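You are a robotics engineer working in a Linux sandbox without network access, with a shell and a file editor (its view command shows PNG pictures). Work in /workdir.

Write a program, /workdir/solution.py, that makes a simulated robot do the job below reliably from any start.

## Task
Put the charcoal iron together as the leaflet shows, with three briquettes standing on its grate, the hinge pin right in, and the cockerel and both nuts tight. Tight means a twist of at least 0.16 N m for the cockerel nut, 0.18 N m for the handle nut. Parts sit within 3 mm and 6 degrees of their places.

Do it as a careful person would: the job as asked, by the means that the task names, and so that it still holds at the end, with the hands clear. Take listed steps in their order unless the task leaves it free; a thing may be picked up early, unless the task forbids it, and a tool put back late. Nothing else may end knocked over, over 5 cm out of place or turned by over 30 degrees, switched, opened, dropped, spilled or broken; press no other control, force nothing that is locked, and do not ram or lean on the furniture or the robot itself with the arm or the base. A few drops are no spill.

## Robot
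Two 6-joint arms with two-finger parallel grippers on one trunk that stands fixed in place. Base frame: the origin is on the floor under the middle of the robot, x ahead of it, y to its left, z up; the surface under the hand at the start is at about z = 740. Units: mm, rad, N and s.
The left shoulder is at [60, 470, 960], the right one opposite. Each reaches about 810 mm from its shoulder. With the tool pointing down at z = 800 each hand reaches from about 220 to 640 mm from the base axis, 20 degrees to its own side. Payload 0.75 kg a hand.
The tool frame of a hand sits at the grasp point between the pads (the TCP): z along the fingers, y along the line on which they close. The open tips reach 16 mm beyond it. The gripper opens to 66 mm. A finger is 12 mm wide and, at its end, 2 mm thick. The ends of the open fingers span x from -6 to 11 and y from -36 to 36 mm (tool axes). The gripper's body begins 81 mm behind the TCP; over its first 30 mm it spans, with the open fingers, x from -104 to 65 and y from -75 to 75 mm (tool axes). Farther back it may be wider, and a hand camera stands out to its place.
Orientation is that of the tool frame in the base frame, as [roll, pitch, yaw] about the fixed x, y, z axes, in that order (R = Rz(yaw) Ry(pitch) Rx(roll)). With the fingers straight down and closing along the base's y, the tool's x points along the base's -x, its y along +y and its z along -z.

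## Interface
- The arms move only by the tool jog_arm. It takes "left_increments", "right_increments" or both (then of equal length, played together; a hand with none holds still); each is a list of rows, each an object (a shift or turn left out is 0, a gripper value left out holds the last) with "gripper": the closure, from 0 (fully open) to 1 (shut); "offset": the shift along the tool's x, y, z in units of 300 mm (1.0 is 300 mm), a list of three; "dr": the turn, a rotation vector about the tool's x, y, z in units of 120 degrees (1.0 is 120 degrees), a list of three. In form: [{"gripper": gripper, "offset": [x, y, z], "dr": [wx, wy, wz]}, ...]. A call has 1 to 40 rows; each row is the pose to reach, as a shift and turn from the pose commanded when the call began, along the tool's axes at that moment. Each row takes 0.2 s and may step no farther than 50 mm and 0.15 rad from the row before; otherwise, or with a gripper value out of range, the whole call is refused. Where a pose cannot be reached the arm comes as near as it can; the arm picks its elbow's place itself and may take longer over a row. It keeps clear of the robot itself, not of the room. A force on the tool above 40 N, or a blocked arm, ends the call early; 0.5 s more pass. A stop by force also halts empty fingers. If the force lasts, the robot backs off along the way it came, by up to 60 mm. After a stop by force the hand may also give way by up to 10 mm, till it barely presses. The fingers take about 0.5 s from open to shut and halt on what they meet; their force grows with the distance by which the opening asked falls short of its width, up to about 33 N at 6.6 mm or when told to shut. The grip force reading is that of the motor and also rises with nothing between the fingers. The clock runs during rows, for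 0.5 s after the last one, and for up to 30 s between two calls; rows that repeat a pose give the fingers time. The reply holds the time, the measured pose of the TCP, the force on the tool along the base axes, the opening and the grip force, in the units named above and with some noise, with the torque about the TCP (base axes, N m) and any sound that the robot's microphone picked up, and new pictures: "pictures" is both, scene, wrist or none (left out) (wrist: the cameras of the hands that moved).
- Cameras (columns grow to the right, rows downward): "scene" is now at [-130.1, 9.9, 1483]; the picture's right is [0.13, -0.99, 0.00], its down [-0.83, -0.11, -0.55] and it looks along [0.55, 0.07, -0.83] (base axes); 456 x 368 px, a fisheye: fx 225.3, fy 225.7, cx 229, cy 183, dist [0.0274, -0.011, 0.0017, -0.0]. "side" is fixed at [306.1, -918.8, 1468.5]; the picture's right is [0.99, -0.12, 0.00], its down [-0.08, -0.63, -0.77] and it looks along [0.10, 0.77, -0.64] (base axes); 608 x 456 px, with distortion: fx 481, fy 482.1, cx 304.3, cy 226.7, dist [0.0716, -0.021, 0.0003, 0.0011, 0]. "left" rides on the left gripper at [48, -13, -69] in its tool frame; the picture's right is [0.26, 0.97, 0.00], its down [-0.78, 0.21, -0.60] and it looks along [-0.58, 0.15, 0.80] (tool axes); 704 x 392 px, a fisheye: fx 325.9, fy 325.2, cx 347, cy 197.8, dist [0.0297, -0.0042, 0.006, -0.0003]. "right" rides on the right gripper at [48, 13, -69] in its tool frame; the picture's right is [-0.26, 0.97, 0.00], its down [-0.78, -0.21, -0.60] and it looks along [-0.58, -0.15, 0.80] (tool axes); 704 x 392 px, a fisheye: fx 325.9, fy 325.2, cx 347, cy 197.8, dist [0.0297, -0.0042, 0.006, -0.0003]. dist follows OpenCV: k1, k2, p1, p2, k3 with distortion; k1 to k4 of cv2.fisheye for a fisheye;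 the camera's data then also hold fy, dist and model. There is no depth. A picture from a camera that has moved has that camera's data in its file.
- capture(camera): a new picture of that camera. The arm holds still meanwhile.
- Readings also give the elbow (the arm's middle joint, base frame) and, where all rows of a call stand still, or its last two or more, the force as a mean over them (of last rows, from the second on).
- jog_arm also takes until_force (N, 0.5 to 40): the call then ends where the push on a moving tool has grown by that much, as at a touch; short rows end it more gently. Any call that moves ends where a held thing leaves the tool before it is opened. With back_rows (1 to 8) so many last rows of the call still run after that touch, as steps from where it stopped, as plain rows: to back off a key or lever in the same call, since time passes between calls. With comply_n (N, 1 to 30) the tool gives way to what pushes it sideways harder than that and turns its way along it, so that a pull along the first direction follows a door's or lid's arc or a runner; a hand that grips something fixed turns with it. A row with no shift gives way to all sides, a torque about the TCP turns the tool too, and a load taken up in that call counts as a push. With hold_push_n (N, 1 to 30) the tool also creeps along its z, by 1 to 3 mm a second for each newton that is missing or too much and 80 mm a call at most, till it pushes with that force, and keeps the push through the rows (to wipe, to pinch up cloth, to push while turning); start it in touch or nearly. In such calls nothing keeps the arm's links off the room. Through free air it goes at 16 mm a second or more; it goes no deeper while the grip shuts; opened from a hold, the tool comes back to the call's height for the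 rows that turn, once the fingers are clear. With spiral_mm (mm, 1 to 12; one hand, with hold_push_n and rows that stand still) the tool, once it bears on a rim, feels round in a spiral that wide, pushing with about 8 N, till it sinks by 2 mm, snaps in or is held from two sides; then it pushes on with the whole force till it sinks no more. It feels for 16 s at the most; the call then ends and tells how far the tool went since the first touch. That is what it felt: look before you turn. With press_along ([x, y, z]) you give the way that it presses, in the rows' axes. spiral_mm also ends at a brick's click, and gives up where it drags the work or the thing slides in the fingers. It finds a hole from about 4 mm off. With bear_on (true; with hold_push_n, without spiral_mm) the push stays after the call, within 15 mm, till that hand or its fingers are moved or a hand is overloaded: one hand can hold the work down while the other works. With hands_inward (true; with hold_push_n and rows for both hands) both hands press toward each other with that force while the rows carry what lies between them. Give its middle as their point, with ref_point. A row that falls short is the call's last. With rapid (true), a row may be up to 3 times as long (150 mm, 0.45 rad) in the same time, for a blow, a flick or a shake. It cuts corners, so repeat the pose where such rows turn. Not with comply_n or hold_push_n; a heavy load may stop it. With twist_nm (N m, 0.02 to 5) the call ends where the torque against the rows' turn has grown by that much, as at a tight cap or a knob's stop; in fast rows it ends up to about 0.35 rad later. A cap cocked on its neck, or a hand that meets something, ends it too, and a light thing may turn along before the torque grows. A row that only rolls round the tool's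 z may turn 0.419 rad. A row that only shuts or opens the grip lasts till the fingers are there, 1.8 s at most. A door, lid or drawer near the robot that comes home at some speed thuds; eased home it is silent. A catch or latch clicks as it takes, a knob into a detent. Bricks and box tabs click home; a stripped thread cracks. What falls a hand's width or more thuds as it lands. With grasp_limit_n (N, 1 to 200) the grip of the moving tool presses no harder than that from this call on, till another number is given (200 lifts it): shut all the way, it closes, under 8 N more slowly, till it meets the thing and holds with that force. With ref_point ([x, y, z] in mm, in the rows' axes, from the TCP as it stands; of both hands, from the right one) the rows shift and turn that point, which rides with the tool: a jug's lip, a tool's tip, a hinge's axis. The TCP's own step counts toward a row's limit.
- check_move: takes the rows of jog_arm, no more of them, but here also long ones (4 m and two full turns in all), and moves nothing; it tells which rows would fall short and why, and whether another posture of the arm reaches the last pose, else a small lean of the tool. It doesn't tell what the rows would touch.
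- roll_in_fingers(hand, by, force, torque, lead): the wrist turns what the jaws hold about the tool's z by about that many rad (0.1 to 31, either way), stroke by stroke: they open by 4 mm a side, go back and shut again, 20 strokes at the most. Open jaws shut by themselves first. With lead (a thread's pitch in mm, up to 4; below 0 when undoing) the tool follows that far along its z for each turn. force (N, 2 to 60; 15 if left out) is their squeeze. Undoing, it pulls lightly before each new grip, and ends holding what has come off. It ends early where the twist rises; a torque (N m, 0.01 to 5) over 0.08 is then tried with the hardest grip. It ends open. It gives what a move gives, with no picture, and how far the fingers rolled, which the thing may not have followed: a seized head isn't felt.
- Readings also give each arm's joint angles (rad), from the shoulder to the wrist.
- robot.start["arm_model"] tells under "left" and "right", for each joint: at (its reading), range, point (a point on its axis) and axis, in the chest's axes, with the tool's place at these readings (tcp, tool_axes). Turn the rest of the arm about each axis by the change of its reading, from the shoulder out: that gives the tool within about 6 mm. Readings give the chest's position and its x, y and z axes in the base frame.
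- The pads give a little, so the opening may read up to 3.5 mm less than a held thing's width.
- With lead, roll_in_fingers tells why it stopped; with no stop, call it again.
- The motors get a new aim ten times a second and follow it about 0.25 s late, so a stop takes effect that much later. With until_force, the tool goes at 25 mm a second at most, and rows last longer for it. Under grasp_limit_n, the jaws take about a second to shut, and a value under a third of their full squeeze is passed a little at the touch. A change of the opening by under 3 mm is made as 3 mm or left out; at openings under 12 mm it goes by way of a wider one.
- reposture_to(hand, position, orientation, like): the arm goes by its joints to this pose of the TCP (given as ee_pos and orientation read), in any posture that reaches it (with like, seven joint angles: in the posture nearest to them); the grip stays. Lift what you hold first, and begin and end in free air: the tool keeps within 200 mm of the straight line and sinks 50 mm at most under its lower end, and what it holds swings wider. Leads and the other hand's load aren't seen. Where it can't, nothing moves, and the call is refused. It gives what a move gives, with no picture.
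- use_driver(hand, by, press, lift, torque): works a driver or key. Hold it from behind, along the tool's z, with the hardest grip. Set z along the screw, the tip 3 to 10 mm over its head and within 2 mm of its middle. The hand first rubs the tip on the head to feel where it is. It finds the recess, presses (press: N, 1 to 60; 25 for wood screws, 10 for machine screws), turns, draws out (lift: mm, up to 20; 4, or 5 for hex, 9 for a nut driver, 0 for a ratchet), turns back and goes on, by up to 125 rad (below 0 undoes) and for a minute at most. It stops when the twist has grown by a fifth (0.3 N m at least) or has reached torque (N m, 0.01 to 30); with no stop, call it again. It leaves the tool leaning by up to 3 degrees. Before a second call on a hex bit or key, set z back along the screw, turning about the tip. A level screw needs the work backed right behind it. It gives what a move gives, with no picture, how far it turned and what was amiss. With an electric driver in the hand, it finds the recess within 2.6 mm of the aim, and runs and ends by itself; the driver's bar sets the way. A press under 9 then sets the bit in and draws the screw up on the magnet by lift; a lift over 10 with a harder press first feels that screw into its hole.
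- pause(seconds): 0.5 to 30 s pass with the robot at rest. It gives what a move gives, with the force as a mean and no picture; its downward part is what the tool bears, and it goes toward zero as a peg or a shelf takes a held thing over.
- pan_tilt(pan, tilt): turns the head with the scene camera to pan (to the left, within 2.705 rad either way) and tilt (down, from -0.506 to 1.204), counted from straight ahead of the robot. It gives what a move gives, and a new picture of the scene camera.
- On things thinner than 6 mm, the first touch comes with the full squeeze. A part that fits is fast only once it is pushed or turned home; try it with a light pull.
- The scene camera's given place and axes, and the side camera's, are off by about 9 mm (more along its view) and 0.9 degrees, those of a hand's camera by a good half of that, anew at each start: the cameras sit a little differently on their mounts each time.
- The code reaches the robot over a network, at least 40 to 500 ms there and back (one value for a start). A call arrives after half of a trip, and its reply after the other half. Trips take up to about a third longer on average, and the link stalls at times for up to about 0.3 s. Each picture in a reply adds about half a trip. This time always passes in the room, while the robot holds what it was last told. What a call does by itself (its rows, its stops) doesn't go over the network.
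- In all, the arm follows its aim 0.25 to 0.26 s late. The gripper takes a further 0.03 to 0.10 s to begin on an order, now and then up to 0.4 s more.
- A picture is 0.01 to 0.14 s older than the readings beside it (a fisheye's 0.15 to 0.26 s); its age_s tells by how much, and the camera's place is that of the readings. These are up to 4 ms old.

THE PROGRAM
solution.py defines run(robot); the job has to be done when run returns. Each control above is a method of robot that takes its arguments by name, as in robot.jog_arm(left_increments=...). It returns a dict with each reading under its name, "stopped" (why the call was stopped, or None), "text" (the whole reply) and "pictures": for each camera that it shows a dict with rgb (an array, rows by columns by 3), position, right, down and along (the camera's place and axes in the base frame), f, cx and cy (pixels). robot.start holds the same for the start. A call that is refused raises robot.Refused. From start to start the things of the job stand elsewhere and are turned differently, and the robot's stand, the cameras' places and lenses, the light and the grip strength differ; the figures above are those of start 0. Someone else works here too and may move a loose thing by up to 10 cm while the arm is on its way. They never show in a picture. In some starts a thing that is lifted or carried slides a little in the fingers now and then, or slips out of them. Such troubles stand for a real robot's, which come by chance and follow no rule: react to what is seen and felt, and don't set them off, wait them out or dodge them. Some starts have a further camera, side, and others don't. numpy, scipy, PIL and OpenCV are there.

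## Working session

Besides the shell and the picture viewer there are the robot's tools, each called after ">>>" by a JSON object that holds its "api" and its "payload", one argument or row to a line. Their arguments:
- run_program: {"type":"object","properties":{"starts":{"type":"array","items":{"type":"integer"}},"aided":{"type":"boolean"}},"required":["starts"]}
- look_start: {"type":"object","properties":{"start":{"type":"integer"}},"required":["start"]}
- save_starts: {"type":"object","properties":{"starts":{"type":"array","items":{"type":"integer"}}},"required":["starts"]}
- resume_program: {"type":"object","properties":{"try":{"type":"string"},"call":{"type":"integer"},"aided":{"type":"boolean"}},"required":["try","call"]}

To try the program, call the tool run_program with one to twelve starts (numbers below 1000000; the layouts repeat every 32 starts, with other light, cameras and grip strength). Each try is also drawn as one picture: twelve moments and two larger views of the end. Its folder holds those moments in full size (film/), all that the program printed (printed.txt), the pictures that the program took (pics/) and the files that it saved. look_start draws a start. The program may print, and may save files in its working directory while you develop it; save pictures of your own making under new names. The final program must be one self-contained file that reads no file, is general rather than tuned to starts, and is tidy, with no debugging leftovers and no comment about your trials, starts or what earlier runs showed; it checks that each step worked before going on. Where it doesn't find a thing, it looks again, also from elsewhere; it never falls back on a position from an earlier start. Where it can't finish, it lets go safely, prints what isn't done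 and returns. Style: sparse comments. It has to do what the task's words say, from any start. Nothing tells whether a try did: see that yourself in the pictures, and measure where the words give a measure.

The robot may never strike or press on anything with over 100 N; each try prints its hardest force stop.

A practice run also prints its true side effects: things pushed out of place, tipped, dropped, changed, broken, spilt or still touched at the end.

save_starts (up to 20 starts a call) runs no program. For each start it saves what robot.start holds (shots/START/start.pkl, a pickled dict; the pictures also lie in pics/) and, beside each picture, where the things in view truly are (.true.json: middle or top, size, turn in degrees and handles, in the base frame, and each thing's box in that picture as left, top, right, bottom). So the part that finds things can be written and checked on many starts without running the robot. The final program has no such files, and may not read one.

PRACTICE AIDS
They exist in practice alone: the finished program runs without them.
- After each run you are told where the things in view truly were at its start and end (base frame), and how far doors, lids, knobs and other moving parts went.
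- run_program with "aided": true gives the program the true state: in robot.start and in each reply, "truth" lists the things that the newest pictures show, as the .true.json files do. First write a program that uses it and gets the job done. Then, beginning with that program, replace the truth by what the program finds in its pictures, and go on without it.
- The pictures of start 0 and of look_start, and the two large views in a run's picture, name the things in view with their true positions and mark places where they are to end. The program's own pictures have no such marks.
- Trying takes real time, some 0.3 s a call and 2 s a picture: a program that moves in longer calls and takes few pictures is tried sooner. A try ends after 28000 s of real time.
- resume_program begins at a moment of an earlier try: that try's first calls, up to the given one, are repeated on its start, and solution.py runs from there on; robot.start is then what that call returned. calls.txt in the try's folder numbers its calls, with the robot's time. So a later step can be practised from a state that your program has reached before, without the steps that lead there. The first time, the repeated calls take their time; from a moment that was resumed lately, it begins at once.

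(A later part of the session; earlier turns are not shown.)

```bash
cd /workdir; cat src/i_plan.py
```

```text
# Planning grips, and where the heavy body is dragged to

LIFTS = shift(z=np.array([0, 12, 30, 55]))
FIRST_LOOK = shift(z=40), shift(z=-65)
BENCH = np.arange(290, 460, 15), np.arange(-210, 151, 15), np.arange(-180, 180, 12)
UNCHECKED = 0.7
BERTH = 110  # nearer to the iron, a loose thing may be hard to get at
RELAY = {COVER: 16, SHIELD: 16, GRATE: 6}  # what it costs to set a part down and take it anew
FOOTING, GYRATION = np.array([95.0, 0, 0]), 65.0


def effort(arm, tools, opening, weight=0.0):
    """What tool poses cost by reach, lean and view, apart from the things around; infinite if impossible."""
    cost = np.full(tools.shape[:-2], np.inf)
    sane = (tools[..., 2, 2] < -0.3) & (abs(tools[..., 2, 1]) < 0.55)
    T = tools[sane]
    q, slack = arm.solve(T, weight)
    w = opening / 2 + 2
    P = carry(T, [(-1.5, w, 16), (-1.5, -w, 16), (8.4, w, 16), (8.4, -w, 16), (67, 13 * arm.side, -57), (-109, 0, -89),
                  (-109, 0, -150), (-29, 78, -78), (-29, -78, -78), (29, 78, -78), (29, -78, -78)])
    platform = np.maximum(P[..., 0] - 185, P[..., 2] - 835).min(-1)
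    clear = np.minimum(P[..., 2].min(-1) - TABLE, platform)
    sight = T[:, 2, :3] @ [-0.45, 0, 0.89]
    cost[sane] = np.where((slack > 0.02) & (clear > 0.3), 0.1 / (abs(slack) + 0.05) + 2 * (1 + T[:, 2, 2])
                          + 0.7 * (1 + sight) + 0.03 * abs(q[:, 5]) + np.maximum(2 - platform / 8, 0), np.inf)
    return cost


def well_held(thing):
    """Whether a held part may go to its seat without being set down and taken anew."""
    slip = untwist(inv(thing.grip.pads) @ thing.local @ thing.pads)
    mm, degrees = (5, 7) if thing.kind in STROKES else (7, 25)
    return thing.kind in RELAY or (thing.fumbles < 2 and norm(slip[:3]) < mm and norm(slip[3:]) < degrees * DEG)


def cheapest_chain(cost, grip_cost, fee, ending):
    """The cheapest places and grips, in turn, from place 0 to an ending, with up to three stops."""
    after, options, plans = ending, [], []
    for _ in range(4):
        put = (cost + after[:, None]).argmin(0)
        onward = cost + grip_cost + cost[put, np.arange(len(put))] + after[put]
        options.insert(0, (onward.argmin(1), put))
        chain, place = [], 0
        for grips, places in options:
            chain += [(place, grips[place]), (places[grips[place]], grips[place])]
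            place = chain[-1][0]
        plans.append((onward[0].min(), chain))
        after = fee + onward.min(1)
    return min(plans, key=lambda plan: plan[0])


def footprint(P):
    """Roughly the distance of points, in the iron's frame, from the body as seen from above."""
    rear = np.where(P[..., 2] > 10, -22, 0)
    return np.maximum(abs(P[..., 1]) - half_width(P[..., 0]), np.maximum(rear - P[..., 0], P[..., 0] - 220))


@lru_cache(None)
def pulls(x, y):
    """How the body slides, step by step, when it is pulled in various directions at a point, and which of these push.

    A grip near the middle can steer it.
    """
    arm = np.array([x, y, 0]) - FOOTING
    middle = norm(arm) < 30
    aside, steer = mesh(np.arange(-180, 180, 15), [-0.0015, 0, 0.0015]) if middle else (np.arange(-105, 106, 15), 0)
    v = turn(Z, heading(arm) + aside)[:, :3, 0]
    spin = np.outer(steer, Z) if middle else np.cross(arm, v) / GYRATION ** 2
    step = twist(15 * np.c_[v, spin] / norm(v + np.cross(spin, arm), axis=1)[:, None])
    paths = frame(FOOTING) @ np.stack([np.linalg.matrix_power(step, n) for n in range(1, 17)], 1) @ frame(-FOOTING)
    return paths, (steer != 0) if middle else abs(aside) > 90


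def spoilt(poses, mm=50, degrees=30):
    """What it costs to leave the body near poses in which it could not be worked on."""
    x, y, yaw = np.meshgrid(*BENCH, indexing="ij")
    return sum(12 * np.exp(-((x - p[0]) ** 2 + (y - p[1]) ** 2) / mm ** 2 - (wrap(yaw - heading(T[:, 0])) / degrees) ** 2)
               for T in poses for p in [carry(T, FOOTING)])


class Planner(Shop):
    def __init__(self, robot):
        super().__init__(robot)
        self.reserved, self.shunned, self.stuck, self.failures = [], [], [], Counter()

    def loose_things(self):
        return [t for t in self.things if t.parent is None and t.kind not in (*FIXED, BODY, SHIELD) and t not in self.stuck]

    def lidded(self):
        return next((lid for lid in self.all(COVER) if isinstance(lid.parent, Thing)), None)

    def spots(self, thing):
        """Free poses on the table where a thing could be set down, and what each costs."""
        free = np.uint8(self.inland > 16)
        for P in self.reserved + self.shunned + [carry(t.pose, t.shape.corners) for t in self.things if t is not thing]:
            cv2.fillConvexPoly(free, cv2.convexHull(np.int32(cell_of(P).round())), 0)
        space = np.uint8(np.minimum(CELL * cv2.distanceTransform(free, cv2.DIST_L2, 3), 255))
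        places = shift(*mesh(np.arange(280, 640, 30), np.arange(-540, 541, 30)), TABLE)
        places = places[pick(space, cell_of(places[:, :3, 3])) * 255 > 18]
        poses, fees = [], []
        rests = thing.kind.rests + thing.kind.tumbles[:thing.kind.stops * (thing.kind in self.fallen)]
        for rank, (rest, period) in enumerate(r for r in rests if carry(r[0], thing.shape.corners)[:, 2].min() < 1):
            T = (places[:, None] @ turn(Z, np.arange(0, period, 30)) @ rest).reshape(-1, 4, 4)
            room = 255 * pick(space, cell_of(carry(T, thing.shape.skin(15)))).min(1)
            poses.append(T[room > 12])
            fees.append(1.5 + (rank > 0) + 8 / room[room > 12] + norm(carry(poses[-1], thing.shape.centre) - thing.centre, axis=1) / 500)
        return np.concatenate(poses), np.concatenate(fees)

    def anywhere(self, thing):
        """A pose low over a free spot, for a thing that is held so that it cannot be stood on the table."""
        arm = thing.parent
        places = np.unique(carry(self.spots(thing)[0], thing.shape.centre)[:, :2].round(-1), axis=0)
        height = TABLE + 1 + max(16, carry(thing.local, thing.shape.corners)[:, 2].max())
        tools = (shift(*places.T, height)[:, None] @ attitude(np.arange(0, 360, 45))).reshape(-1, 4, 4)
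        tools = tools[np.argsort(effort(arm, tools, arm.gap, arm.weight))[:150]]
        gaps = self.gaps(arm, tools, arm.gap + 10, thing)
        return tools[np.minimum(np.min([gap for key, gap in gaps.items() if key], 0), 20).argmax()] @ thing.local

    def hindrance(self, arm, thing, pose, grip, way, skip):
        """What the things around add to the cost of a grip at a pose, and the gaps to them."""
        tool = pose @ grip.T
        tools = way @ tool
        q, slack = arm.solve(tools, thing.kind.weight)
        slack[-1] += 0.06 * (way is not LIFTS and self.margin < MARGIN)
        if slack.min() < 0.01 or abs(np.diff(q, axis=0)).max() > 1.5:
            return np.inf, {}
        if way is LIFTS:
            tools = np.concatenate([tools, [FIRST_LOOK[0] @ tool @ FIRST_LOOK[1]]])
        gaps = {key: gap.min() for key, gap in self.gaps(arm, tools, grip.release, skip=[thing]).items()}
        least = min(gap + 1.5 * (key is None or key in self.all(BOARD) + self.all(STAND)) + 6 * (key is None) for key, gap in gaps.items() if key not in skip)
        needed = 1.5 if grip in thing.kind.grips else -0.5
        return np.inf if least < needed or gaps[None] < needed - 1.3 else 2.5 * max(1 - least / 10, 0) ** 2 + 0.05 / (slack.min() + 0.05), gaps

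    @lru_cache(None)
    def grips(self, kind, arm):
        """The grips in which the hand keeps off the part itself."""
        return [g for g in kind.grips if min(
            separation(shape, g.T[None], 4, kind.shape, np.eye(4))[0] - margin
            for shape, margin in ((finger_shape(g.opening), 0.2), (palm_shape(arm.side), 2))) > 0]

    def within_reach(self, thing):
        return any(np.isfinite(effort(arm, LIFTS[:, None] @ thing.pose @ thing.kind.same @ grip.T, grip.opening).max(0)).any()
                   for arm in self.arms for grip in self.grips(thing.kind, arm))

    def plan(self, thing, goal, way=None, skip=()):
        """The grips and puts that take a thing to its goal or, if no way in is given, aside to wait for that."""
        kind = thing.kind
        holds = [(arm, grip) for arm in self.arms for grip in self.grips(kind, arm)]
        grip_cost = [grip.cost + self.failures[arm, grip] for arm, grip in holds]
        if thing.parent:
            holds.append((thing.parent, Grip(inv(thing.local), thing.grip.width, thing.grip.final and well_held(thing))))
            grip_cost.append(0)
        for stops in (False, True)[way is None:]:
            spots, fees = self.spots(thing) if stops else (np.zeros((0, 4, 4)), np.zeros(0))
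            poses = np.concatenate([[thing.pose, goal], spots])[:, None] @ kind.same
            cost = np.stack([effort(arm, poses @ grip.T, grip.opening, kind.weight) for arm, grip in holds], -1)
            cost[1, :, [not grip.final for _, grip in holds]] = np.inf
            cost, checked = cost + UNCHECKED, {}
            if thing.parent:
                cost[0], cost[0, 0, -1], checked[0, 0, len(holds) - 1] = np.inf, 0, {}
            least, fee = cost.min(1), np.r_[np.inf, np.inf, fees]
            ending = np.r_[np.inf, 0, fees + np.inf]
            if way is None:
                ending = fee + (least + np.minimum(least[1], 2 + RELAY.get(kind, 3)))[:, :len(holds) - bool(thing.parent)].min(1)
            for _ in range(500):
                total, chain = cheapest_chain(least, np.array(grip_cost), fee, ending)
                chain = [(place, cost[place, :, hold].argmin(), hold) for place, hold in chain]
                fresh = [link for link in chain if link not in checked]
                if total > (40 if stops else 6.5):
                    break
                if not fresh:
                    return [SimpleNamespace(arm=holds[h][0], grip=holds[h][1], same=kind.same[s], pose=poses[p, s],
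                                            gaps=checked[p, s, h]) for p, s, h in chain]
                p, s, h = fresh[0]
                extra, checked[p, s, h] = self.hindrance(holds[h][0], thing, poses[p, s], holds[h][1], way if p == 1 else LIFTS, skip)
                cost[p, s, h] += extra - UNCHECKED
                least[p, h] = cost[p, :, h].min()
        return None

    def hemmed_in(self, pose):
        """The loose things near this pose of the body that could not be fetched once the iron has grown."""
        real, found = self.things, []
        for thing in self.loose_things() + [t for t in real if t in self.stuck]:
            if footprint(carry(inv(pose), thing.centre)) < BERTH:
                step = [s for s in STEPS if s.kind is thing.kind][-1]
                self.things = [t for t in real if t is thing or t.kind in FIXED] + [Thing(BODY, pose, None)]
                self.things += [Thing(s.kind, pose @ s.seat, None) for s in STEPS[COVER_STEP:step.number]]
                found += [thing] * (self.plan(thing, pose @ step.seat, pose @ step.way @ inv(pose @ step.seat)) is None)
                self.things = real
        return found

    def work_costs(self, steps, poses):
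        """What these steps of the assembly would cost with the body at each of these poses."""
        total = np.zeros(len(poses))
        for step in sorted(steps, key=lambda s: s.kind not in (COVER, SHIELD, PIN)):
            kind, live = step.kind, np.isfinite(total)
            built = [(BODY.shape, np.eye(4))] + [(s.kind.shape, s.seat) for s in STEPS[:step.number]]
            things = [t for t in self.all(kind) if t.parent is None]
            costs = []
            for arm in self.arms:
                grips = np.array([g.T for g in self.grips(kind, arm) if g.final])
                pick_up = np.mean([np.minimum(effort(arm, (t.pose @ kind.same)[:, None] @ grips, 30, kind.weight).min(0), 1 + RELAY.get(kind, 3))
                                   for t in things] or np.zeros((1, len(grips))), 0)
                holds = step.way[0] @ kind.same[::1 + len(kind.same) // 20, None] @ grips
                holds, pick_up = holds.reshape(-1, 4, 4), np.tile(pick_up, len(holds))
                hand = finger_shape(kind.grips[0].release), palm_shape(arm.side)
                use = np.flatnonzero((holds[:, 2, 2] < (-0.9 if kind in (SHORT_SLEEVE, LONG_SLEEVE) else -0.3))
                                     & (np.min([separation(part, holds, 8, *other) for part in hand for other in built], 0) > 1.5))
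                use = use[::1 + len(use) // 14]
                tools = poses[live, None, None] @ np.stack([holds[use], step.way[-1] @ inv(step.way[0]) @ holds[use]])
                costs.append((effort(arm, tools, 30, kind.weight).max(1) + pick_up[use]).min(1))
            total[live] += np.min(costs, 0)
        return total

    def bench_costs(self, steps):
        """The same for a grid of poses, of which those at the fringe of a good region cost more."""
        x, y, yaw = mesh(*BENCH)
        poses = shift(x, y, TABLE) @ turn(Z, yaw) @ frame(-FOOTING)
        free = np.concatenate([self.obstruction(batch)[0] > 12 for batch in np.array_split(poses, 8)])
        total = np.full(len(poses), np.inf)
        total[free] = self.work_costs(steps, poses[free])
        total = (total - min(total.min(), 999)).reshape([len(r) for r in BENCH])
        return total + 0.4 * uniform_filter(np.minimum(total, 20), 3, mode=("nearest", "nearest", "wrap"))

    def obstruction(self, poses):
        """For poses of the body: the room from the table's edge and what must stay, and the loose things too near."""
        loose, back = self.loose_things(), inv(poses)
        room = 255 * pick(self.inland, cell_of(carry(poses, np.c_[mirrored(STATIONS[::2], WIDTHS[::2]), np.zeros(8)]))).min(-1) + 2
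        crowd = np.zeros(room.shape, int)
        for thing in self.things:
            if thing.root.kind is not BODY:
                P = carry(thing.pose, thing.shape.skin(14))
                P = P[P[:, 2] < TABLE + 110]
                P[:, 2] = TABLE + 30 * (thing.kind is not BOARD)
                near = norm((carry(poses, FOOTING) - thing.centre)[..., :2], axis=-1) < thing.shape.radius + 150
                gap = np.full(room.shape, 99.0)
                gap[near] = footprint(carry(back[near], np.unique((P / 8).round(), axis=0) * 8)).min(-1)
                if thing in loose:
                    crowd |= (gap < 20) << loose.index(thing)
                else:
                    room = np.minimum(room, gap)
        return room, crowd

    def drags(self, pose, banned):
        """The single drags of the body from a pose, with their costs and the loose things in their way."""
        found, least = [], min(self.obstruction(pose[None])[0][0] - 1, 12)
        for arm in self.arms:
            best = {}
            for grip in [LUMP] if self.lidded() else self.grips(BODY, arm):
                if (arm, grip) not in banned and np.isfinite(effort(arm, LIFTS @ pose @ grip.T, grip.opening)).all():
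                    best.setdefault(tuple(carry(grip.T, [3.4, 0, 7])[:2].round()), []).append(grip)
            for point, grips in best.items():
                paths, awkward = pose @ pulls(*point)[0], pulls(*point)[1]
                tools = paths @ np.array([g.T for g in grips])[:, None, None]
                q, slack = arm.solve(LIFTS[-1] @ tools)
                jumps = abs(np.diff(q, axis=2, prepend=q[:, :, :1])).max(-1) > 1
                cost = np.maximum.accumulate(np.where(jumps | (slack < 0.02), np.inf, effort(arm, tools, 15)), 2)
                room, crowd = self.obstruction(paths)
                crowd, which = np.bitwise_or.accumulate(crowd, 1), cost.argmin(0)
                cost = cost.min(0) + 1 + 0.03 * np.arange(16) + 0.6 * awkward[:, None]
                found += [SimpleNamespace(arm=arm, grip=grips[which[i, n]], path=paths[i, :n + 1], cost=cost[i, n], crowd=crowd[i, n])
                          for i, n in np.argwhere(np.isfinite(cost) & (np.minimum.accumulate(room, 1) > least))]
        return found

    def plan_drags(self, pose, bench, reluctance):
        """The drags, if any, that are worth their cost and the reluctance."""
        banned = {key for key, n in self.failures.items() if n > 1.2}
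        x, y, yaw = mesh(*BENCH)
        good = np.argsort(bench.ravel())[:400:2]

        def worth(poses):
            at = np.c_[carry(poses, FOOTING)[:, :2], heading(poses[..., 0])]
            cell = np.int32(((at - [r[0] for r in BENCH]) / [15, 15, 12]).round()) % [999, 999, 30]
            there = np.where((cell < bench.shape).all(1), bench[tuple(np.minimum(cell, np.array(bench.shape) - 1).T)], np.inf)
            way = np.hypot(at[:, :1] - x[good], at[:, 1:2] - y[good]) / 60 + abs(wrap(at[:, 2:] - yaw[good])) / 40
            return there, (bench.ravel()[good] + way).min(1)

        beam = [(0.0, 0, [], pose)]
        best = worth(pose[None])[0][0] - reluctance, []
        for _ in range(4):
            reached = [(cost + d.cost + 1.5 * int(d.crowd & ~crowd).bit_count(), crowd | d.crowd, steps + [d], d.path[-1])
                       for cost, crowd, steps, start in beam if cost + 1.3 < best[0] for d in self.drags(start, banned)]
            if not reached:
                break
            costs, (there, hope) = np.array([r[0] for r in reached]), worth(np.array([r[3] for r in reached]))
            best = min(best, ((costs + there).min(), reached[(costs + there).argmin()][2]), key=lambda plan: plan[0])
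            beam = []
            for i in np.argsort(costs + hope):
                if all(norm((reached[i][3] - other[3])[:2] @ [[0, 200], [0, 0], [0, 0], [1, 1]], axis=0).max() > 50 for other in beam):
                    beam.append(reached[i])
                if len(beam) == 6:
                    break
        if not np.isfinite(best[0]):
            raise Trouble("no way was found to bring the body within reach")
        return best[1]
```

```bash
cd /workdir; cat src/f_world.py
```

```text
# What is known of the things on the table

LIKELY = 0.42  # the least rating of a find
CELL = 3.0
GRID = np.stack(np.meshgrid(np.arange(201, 840, CELL), np.arange(-780, 780, CELL), TABLE), -1)[:, :, 0]


def cell_of(P):
    return (P[..., :2] - GRID[0, 0, :2]) / CELL


class Kind:
    """A sort of part: how it looks, how it can lie, which turns leave it the same, and how it can be held.

    Each rest is a turn and the period of its heading. After a fall it may also lie in one of the tumbles,
    of which the first so many serve as stops on the way to setting it upright.
    """

    def __init__(self, name, shape, tone, rests, count=1, same=(), grips=(), squeeze=40, weight=0.0, tumbles=(), stops=1):
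        self.name, self.shape, self.tone, self.count = name, shape, tone, count
        self.squeeze, self.weight, self.stops = squeeze, weight, stops
        middle = frame(shape.centre)
        self.same = np.array([middle @ S @ inv(middle) for S in same] or [np.eye(4)])
        self.grips = [g for group in grips for g in group]
        self.rests, self.tumbles = ([(self.laid(R), period) for R, period in ways] for ways in (rests, tumbles))

    def laid(self, R):
        coloured = self.shape.edges[self.shape.tone == self.tone, :2].reshape(-1, 3)
        T = frame(R=R[:3, :3]) @ frame(-(coloured.min(0) + coloured.max(0)) / 2)
        return shift(z=R[2, 3] - carry(T, self.shape.corners)[:, 2].min()) @ T


class Thing:
    """A part at a pose in the frame of its parent, which is an arm, another thing or, as None, the robot."""

    def __init__(self, kind, local, slot):
        self.kind, self.shape, self.local, self.slot = kind, kind.shape, local, slot
        self.parent, self.grip, self.pads, self.misses, self.fumbles = None, None, None, 0, 0

    @property
    def pose(self):
        return self.local if self.parent is None else self.parent.pose @ self.local

    @property
    def centre(self):
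        return carry(self.pose, self.shape.centre)

    @property
    def root(self):
        return self.parent.root if isinstance(self.parent, Thing) else self

    def doubt(self, mm, degrees):
        """A covariance in the thing's frame, given about its centre in the robot's axes or, if held, about the pads."""
        A = adjoint(inv(self.local) @ PAD if isinstance(self.parent, Arm) else inv(self.pose) @ frame(self.centre))
        return A @ spread(mm, degrees) @ A.T


class World:
    def __init__(self, robot):
        self.arms = Arm(robot, "left", 0), Arm(robot, "right", 12)
        self.things, self.screens, self.tints, self.fallen = [], [], {}, set()
        self.inland = np.full(GRID.shape[:2], 255, np.uint8)
        self.bounds = np.array([(0, -570, TABLE + 150), (690, 570, 2000)])
        self.P = np.zeros((24 + 6 * 24,) * 2)
        for arm in self.arms:
            self.P[arm.slot, arm.slot] = np.diag((np.array([1, 1, 1, 3, 3, 3]) * DEG) ** 2)
            self.P[arm.mount_slot, arm.mount_slot] = spread((3, 3, 5.5), 0.3)

    def all(self, kind):
        return [t for t in self.things if t.kind is kind]

    def add(self, kind, pose, mm, degrees):
        taken = {t.slot.start for t in self.things}
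        first = next(i for i in range(24, len(self.P), 6) if i not in taken)
        thing = Thing(kind, pose, slice(first, first + 6))
        self.things.append(thing)
        self.put(thing, None, pose, mm, degrees)
        return thing

    def put(self, thing, parent, local, mm, degrees):
        thing.parent, thing.local = parent, local
        self.P[thing.slot] = self.P[:, thing.slot] = 0
        self.loosen(thing, mm, degrees)

    def loosen(self, thing, mm, degrees):
        self.P[thing.slot, thing.slot] += thing.doubt(mm, degrees)

    def unsettle(self, thing, mm, degrees):
        """Allows for a thing having slid between the pads, or on the table."""
        if isinstance(thing.parent, Arm):
            self.loosen(thing, mm * np.array([1, 0.05, 1]), degrees * np.array([0.1, 1, 0.1 * (thing.kind is not COVER)]))
        else:
            self.loosen(thing.root, mm * np.array([1, 1, 0.1]), degrees * np.array([0.05, 0.05, 1]))

    def jacobian(self, item, read=None):
        J = np.zeros((6, len(self.P)))
        if isinstance(item, Arm):
            J[:, item.slot] = item.jacobian((item.read if read is None else read) + item.offsets)
        elif item is not None:
            J = adjoint(inv(item.local)) @ self.jacobian(item.parent)
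            J[:, item.slot] += np.eye(6)
        return J

    def correct(self, J, error, noise):
        gain = np.linalg.solve(J @ self.P @ J.T + noise, J @ self.P).T
        x = gain @ error
        self.P = self.P - gain @ (J @ self.P)
        self.P = (self.P + self.P.T) / 2
        for arm in self.arms:
            arm.offsets, arm.mount = arm.offsets + x[arm.slot], arm.mount @ twist(x[arm.mount_slot])
        for thing in self.things:
            thing.local = thing.local @ twist(x[thing.slot])

    def remember(self):
        return self.P.copy(), [(a, a.offsets, a.mount) for a in self.arms], [(t, t.local) for t in self.things]

    def restore(self, memory):
        self.P, self.things = memory[0].copy(), [t for t, _ in memory[2]]
        for arm, offsets, mount in memory[1]:
            arm.offsets, arm.mount = offsets, mount
        for thing, local in memory[2]:
            thing.local = local

    # Seeing

    def camera(self, view):
        return forward(view.arm.side, view.read + view.arm.offsets) @ view.arm.mount

    def open_view(self, arm):
        """Prepares the newest picture of a hand, in which its own fingers tell where the camera sits."""
        view = View(arm.reply["pictures"][arm.name], self.tints.get(arm.name))
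        self.tints[arm.name] = view.tint
        view.arm, view.read, view.seen = arm, arm.read, {}
        view.fingers = finger_shape(round(max(arm.gap, 0), 1))
        if arm.held is None and arm.gap > 60:
            J = np.zeros((6, len(self.P)))
            J[:, arm.mount_slot] = -adjoint(arm.mount)
            fit = view.seek(view.fingers, inv(arm.mount), J @ self.P @ J.T + spread(0.3, 0.05), pitch=8)
            if fit.score > 0.4 and fit.doubt < 25:
                self.correct(J, fit.error, fit.noise + spread(0.2, 0.3))
        view.whole = copy.copy(view)
        view.free = view.free * ~view.covered([(view.fingers, inv(arm.mount))], 0.9)
        return view

    def match(self, view, thing, mm=0.8, degrees=0.8, use=True):
        """Fits a thing in a picture, and learns from the fit if it is a good one."""
        back = inv(self.camera(view))
        T = back @ thing.pose
        others = [(t.shape, t.pose) for t in self.things if t is not thing] + self.screens
        others = [(s, back @ U) for s, U in others if overlap(s, back @ U, thing.shape, T)]
        lens = view
        if thing.parent is view.arm:
            lens, others = view.whole, others + [(view.fingers, inv(view.arm.mount))]
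        J = adjoint(inv(view.arm.mount)) @ self.jacobian(view.arm, view.read)
        J[:, view.arm.mount_slot] += np.eye(6)
        J = self.jacobian(thing) - adjoint(inv(T)) @ J
        S = J @ self.P @ J.T
        fit = lens.seek(thing.shape, T, S + thing.doubt(mm, degrees), others)
        if thing.kind is PIN:  # its thin grey shank shows only faintly
            fit.score *= 1.2
        loose = np.sqrt(np.trace(S[:3, :3])) > 12
        enough = fit.share > 0.15 + 0.3 * loose or (fit.count > 200 and fit.score > 0.6 * loose)
        fit.good = fit.score > 0.33 + 0.1 * loose and enough and fit.count > 25 and fit.doubt < 20
        if fit.good and use:
            def surprise():
                return fit.error @ np.linalg.solve(J @ self.P @ J.T + noise, fit.error)

            sight = thing.shape.centre - inv(T)[:3, 3]
            noise = fit.noise + thing.doubt(0.15 + 0.0005 * norm(sight), 0.1 + 6 / thing.shape.radius)
            noise[:3, :3] += np.outer(sight, sight) * (0.001 + 0.14 / thing.shape.radius) ** 2
            noise += (thing.parent is view.arm) * thing.doubt((0.2, 0.4, 0.2), (0.6, 0.2, 0.6))
            noise *= max(0.6 / fit.score, 1) ** 2
            if surprise() > 25 and (thing.root is thing or thing.kind is COVER):
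                self.unsettle(thing, 2 * mm, 2 * degrees)
            self.correct(J, fit.error, noise * max(surprise() / 15, 1) ** 2)
            view.seen[thing] = fit
        return fit

    def ground(self, kind, xy):
        """The height of what a thing at xy lies on, and whether it surely lies flat there."""
        for board in self.all(BOARD) if kind.shape.radius < 80 else ():
            beyond = (abs(carry(inv(board.pose), np.r_[xy, TABLE])[:2]) - [80, 125]).max()
            if beyond < kind.shape.radius:
                return TABLE + 8 * (beyond < 0), False
        return TABLE, kind not in (PIN, SHIELD, COCKEREL)

    def mask_known(self, views):
        for view in views:
            back = inv(self.camera(view))
            known = [(t.shape, back @ t.pose) for t in self.things if t.kind is not BOARD]
            view.unexplained = view.free * ~view.covered(known + [(PLATFORM, back)], 3)

    def plan_of(self, views, tone, height, absent=False):
        """A map of the table: how well the pictures agree on a colour, or its absence, that no known thing explains."""
        like, weight = np.zeros(GRID.shape[:2]), np.full(GRID.shape[:2], 0.02)
        for view in views:
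            Q = carry(inv(self.camera(view)), GRID + height * Z)
            uv = view.project(Q)
            w = view.shows(uv) * pick(view.unexplained, uv) * (300 / norm(Q, axis=2)) ** 3
            like += w * abs(absent - pick(view.like[tone], uv))
            weight += w
        return np.uint8(255 * like / weight)

    def map_room(self, views):
        """Finds the edges of the table's top."""
        self.mask_known(views)
        bare, middle, options = self.plan_of(views, BARE, 0), shift(450), []
        for yaw in np.arange(-8, 8.1, 0.5):
            T = middle @ turn(Z, yaw) @ inv(middle)
            turned = np.pad(pick(bare, cell_of(carry(T, GRID))), ((1, 1), (0, 0)))
            near = turned[130:390, :60].mean(0)
            along, across = np.gradient(near), np.gradient(turned[:, 40:170].mean(1))[1:-1]
            if near[0] > 0.75:  # the top reaches up to the robot's platform
                along[0] = 0.5
            across *= abs(GRID[:, 0, 1]) > 480
            edges = GRID[0, along.argmax(), 0], GRID[across[:260].argmax(), 0, 1], GRID[260 + across[260:].argmin(), 0, 1]
            options.append((2 * along.max() + np.ptp(across), edges, T))
        _, (front, right, left), T = max(options, key=lambda option: option[0])
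        x, y, _ = carry(inv(T), GRID).transpose(2, 0, 1)
        self.inland = np.uint8(np.clip(np.min([x - front, y - right, left - y], 0), 0, 255))
        self.bounds = np.array([(0, right - 20, TABLE), (900, left + 20, 2000)])
        if left > shoulder(-1)[1] + 160:
            self.arms[0].low = LOW

    def find_leaflet(self, views):
        paper, options = self.plan_of(views, BARE, 2, absent=True), []
        places = shift(*mesh(np.arange(500, 820, 5), np.arange(-350, 351, 10)), TABLE)
        along = np.outer(np.linspace(-195, 195, 14), Y)
        probes = [np.outer([-222, 222] * 2, Y) + np.outer([10, 10, 25, 25], X), *(along + d * X for d in (-6, 6, 25, 50))]
        for yaw in range(-40, 41, 2):
            feet = places @ turn(Z, yaw)
            beside, front, *behind = (pick(paper, cell_of(carry(feet, P))) for P in probes)
            score = np.maximum(behind[0] - front, 0).mean(1) + 0.5 * np.mean(behind, 2).min(0) - 0.3 * beside.mean(1)
            options.append((score.max(), feet[score.argmax()].copy()))
        score, foot = max(options, key=lambda option: option[0])
        if score > 0.5:
            self.add(LEAFLET, foot, 0, 0)

    def clues(self, views, tone, size):
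        """Places on the table, likeliest first, where something of this colour is not yet accounted for."""
        height = 25 if tone == IRON else 13
        like = np.float32(self.plan_of(views, tone, height)) / 255
        like = np.where(self.inland > 9, like, cv2.blur(like * (self.inland > 9), (5, 5)))
        like = cv2.GaussianBlur(like, (0, 0), size / 4 / CELL) - cv2.GaussianBlur(like, (0, 0), size / CELL)
        if tone == STEEL:
            like += np.max([self.plan_of(views, BORE, z + board) for z in (SHORT, LONG) for board in (0, 8)], 0) / 255 \
                * (self.inland > 3)
        peaks = np.argwhere((like >= cv2.dilate(like, np.ones((int(size / CELL) | 1,) * 2))) & (like > 0.12))
        return [GRID[i] + height * Z for i in sorted(map(tuple, peaks), key=lambda i: -like[i])]

    def lying(self, kind, point):
        """For each way in which a thing may lie at a point, its poses at all headings."""
        floor, step = shift(*point[:2], self.ground(kind, point[:2])[0]), 10 if kind.shape.radius > 50 else 15
        return [floor @ turn(Z, np.arange(0, period, step)) @ rest
                for rest, period in kind.rests + kind.tumbles * (kind in self.fallen)]

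    def guesses(self, options, point, views):
        """For kinds and their poses near a point, those that suit the pictures with the best look at it, best first."""
        def clearness(view):
            Q = carry(inv(self.camera(view)), point + np.c_[circle(0.7 * size, 12), np.zeros(12)])
            return view.shows(view.project(Q)).mean() ** 2 / norm(Q[0]) ** 2

        size = max(kind.shape.radius for kind, _ in options)
        found = []
        for view in sorted(views, key=clearness, reverse=True)[:2]:
            camera = self.camera(view)
            back = inv(camera)
            unsure = np.sqrt(np.trace(self.P[view.arm.slot, view.arm.slot]))
            for kind, poses in options:
                reach = view.f[0] * ((0.5 * kind.shape.radius + 6) / norm(point - camera[:3, 3]) + min(unsure, 0.06))
                best = [(*hit, T) for T in poses for hit in view.scan(kind.shape, back @ T, reach, keep=1)]
                for score, U, T in sorted(best, key=lambda b: -b[0])[:3]:
                    centre = carry(T, kind.shape.centre)
                    ray = camera[:3, :3] @ carry(U, kind.shape.centre)
                    moved = camera[:3, 3] + ray * (centre[2] - camera[2, 3]) / ray[2] - centre
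                    found.append((score, kind, frame(moved) @ T, view))
        return [guess for score, *guess in sorted(found, key=lambda f: -f[0]) if score > 0.3]

    def try_guess(self, kind, pose, first, views):
        """Adds a thing on trial and rates how well all the pictures bear it out."""
        height, flat = self.ground(kind, carry(pose, kind.shape.centre)[:2])
        flat &= np.isclose(carry(pose, kind.shape.corners)[:, 2].min(), height)
        thing = self.add(kind, pose, (1, 1, 0.3 if flat else 3), (0.2, 0.2, 7) if flat else (6, 6, 8))
        camera = self.jacobian(first.arm, first.read)
        self.loosen(thing, (4 + np.sqrt(np.trace((camera @ self.P @ camera.T)[:3, :3]))) * np.array([1, 1, 0]), 0)
        fits = [self.match(first, thing)]
        thing.rating = 0.0
        if fits[0].good:
            rest = sorted(views, key=lambda v: (v.arm is not first.arm, norm(self.camera(v)[:3, 3] - thing.centre)))
            rest.remove(first)
            fits += [self.match(v, thing) for v in rest]
            weights, scores = np.transpose([(f.count * f.share, f.score) for f in fits])
            if kind.tumbles and kind in self.fallen:
                scores += [0.5 * v.hollowness(kind.shape, f.T) for v, f in zip([first, *rest], fits)]
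            thing.rating = weights @ scores / (weights.sum() + 0.35 * kind.shape.radius)
            thing.rating *= all(t.shape.depth(carry(inv(t.pose), [thing.centre]))[0] > 0 for t in self.things if t is not thing)
        return thing

    def best_of(self, guesses, views):
        before, trials = self.remember(), [(0.0, None)]
        for guess in guesses:
            trials.append((self.try_guess(*guess, views).rating, guess))
            self.restore(before)
        return max(trials, key=lambda trial: trial[0])

    def discover(self, kinds, views, patience=1):
        """Looks in the pictures for those of these kinds that are still missing, and takes the plainest first."""
        def missing():
            return [kind for kind in kinds if len(self.all(kind)) < kind.count]

        def taken(point):
            return any(t.shape.depth(carry(inv(t.pose), [point - 12 * Z]))[0] < 6 for t in self.things if t.kind.tone == tone)

        if not missing():
            return
        self.mask_known(views)
        tone, size = kinds[0].tone, min(np.ptp(kind.shape.corners, axis=0)[:2].min() for kind in missing())
        points = self.clues(views, tone, size)[:patience * (4 + 3 * len(kinds))]
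        for needed in (0.6, LIKELY):
            likely = []
            for point in points:
                if missing() and not taken(point):
                    options = [(kind, np.concatenate(self.lying(kind, point))) for kind in missing()]
                    rating, guess = self.best_of(self.guesses(options, point, views)[:6], views)
                    if DEBUG and guess: print('   ', point, guess[0].name, round(rating, 2))
                    if rating > needed:
                        self.try_guess(*guess, views)
                    elif rating > LIKELY:
                        likely.append((rating, point))
            points = [point for _, point in sorted(likely, key=lambda trial: -trial[0])]


def overlap(a, A, b, B):
    """Whether shape a at A can hide some of shape b at B from the origin."""
    p, q = carry(A, a.centre), carry(B, b.centre)
    wide = np.arcsin(min(a.radius / norm(p), 1)) + np.arcsin(min(b.radius / norm(q), 1))
    return norm(p) - a.radius < norm(q) + b.radius and (angle(p, q) * DEG < wide or norm(p) < a.radius)
```

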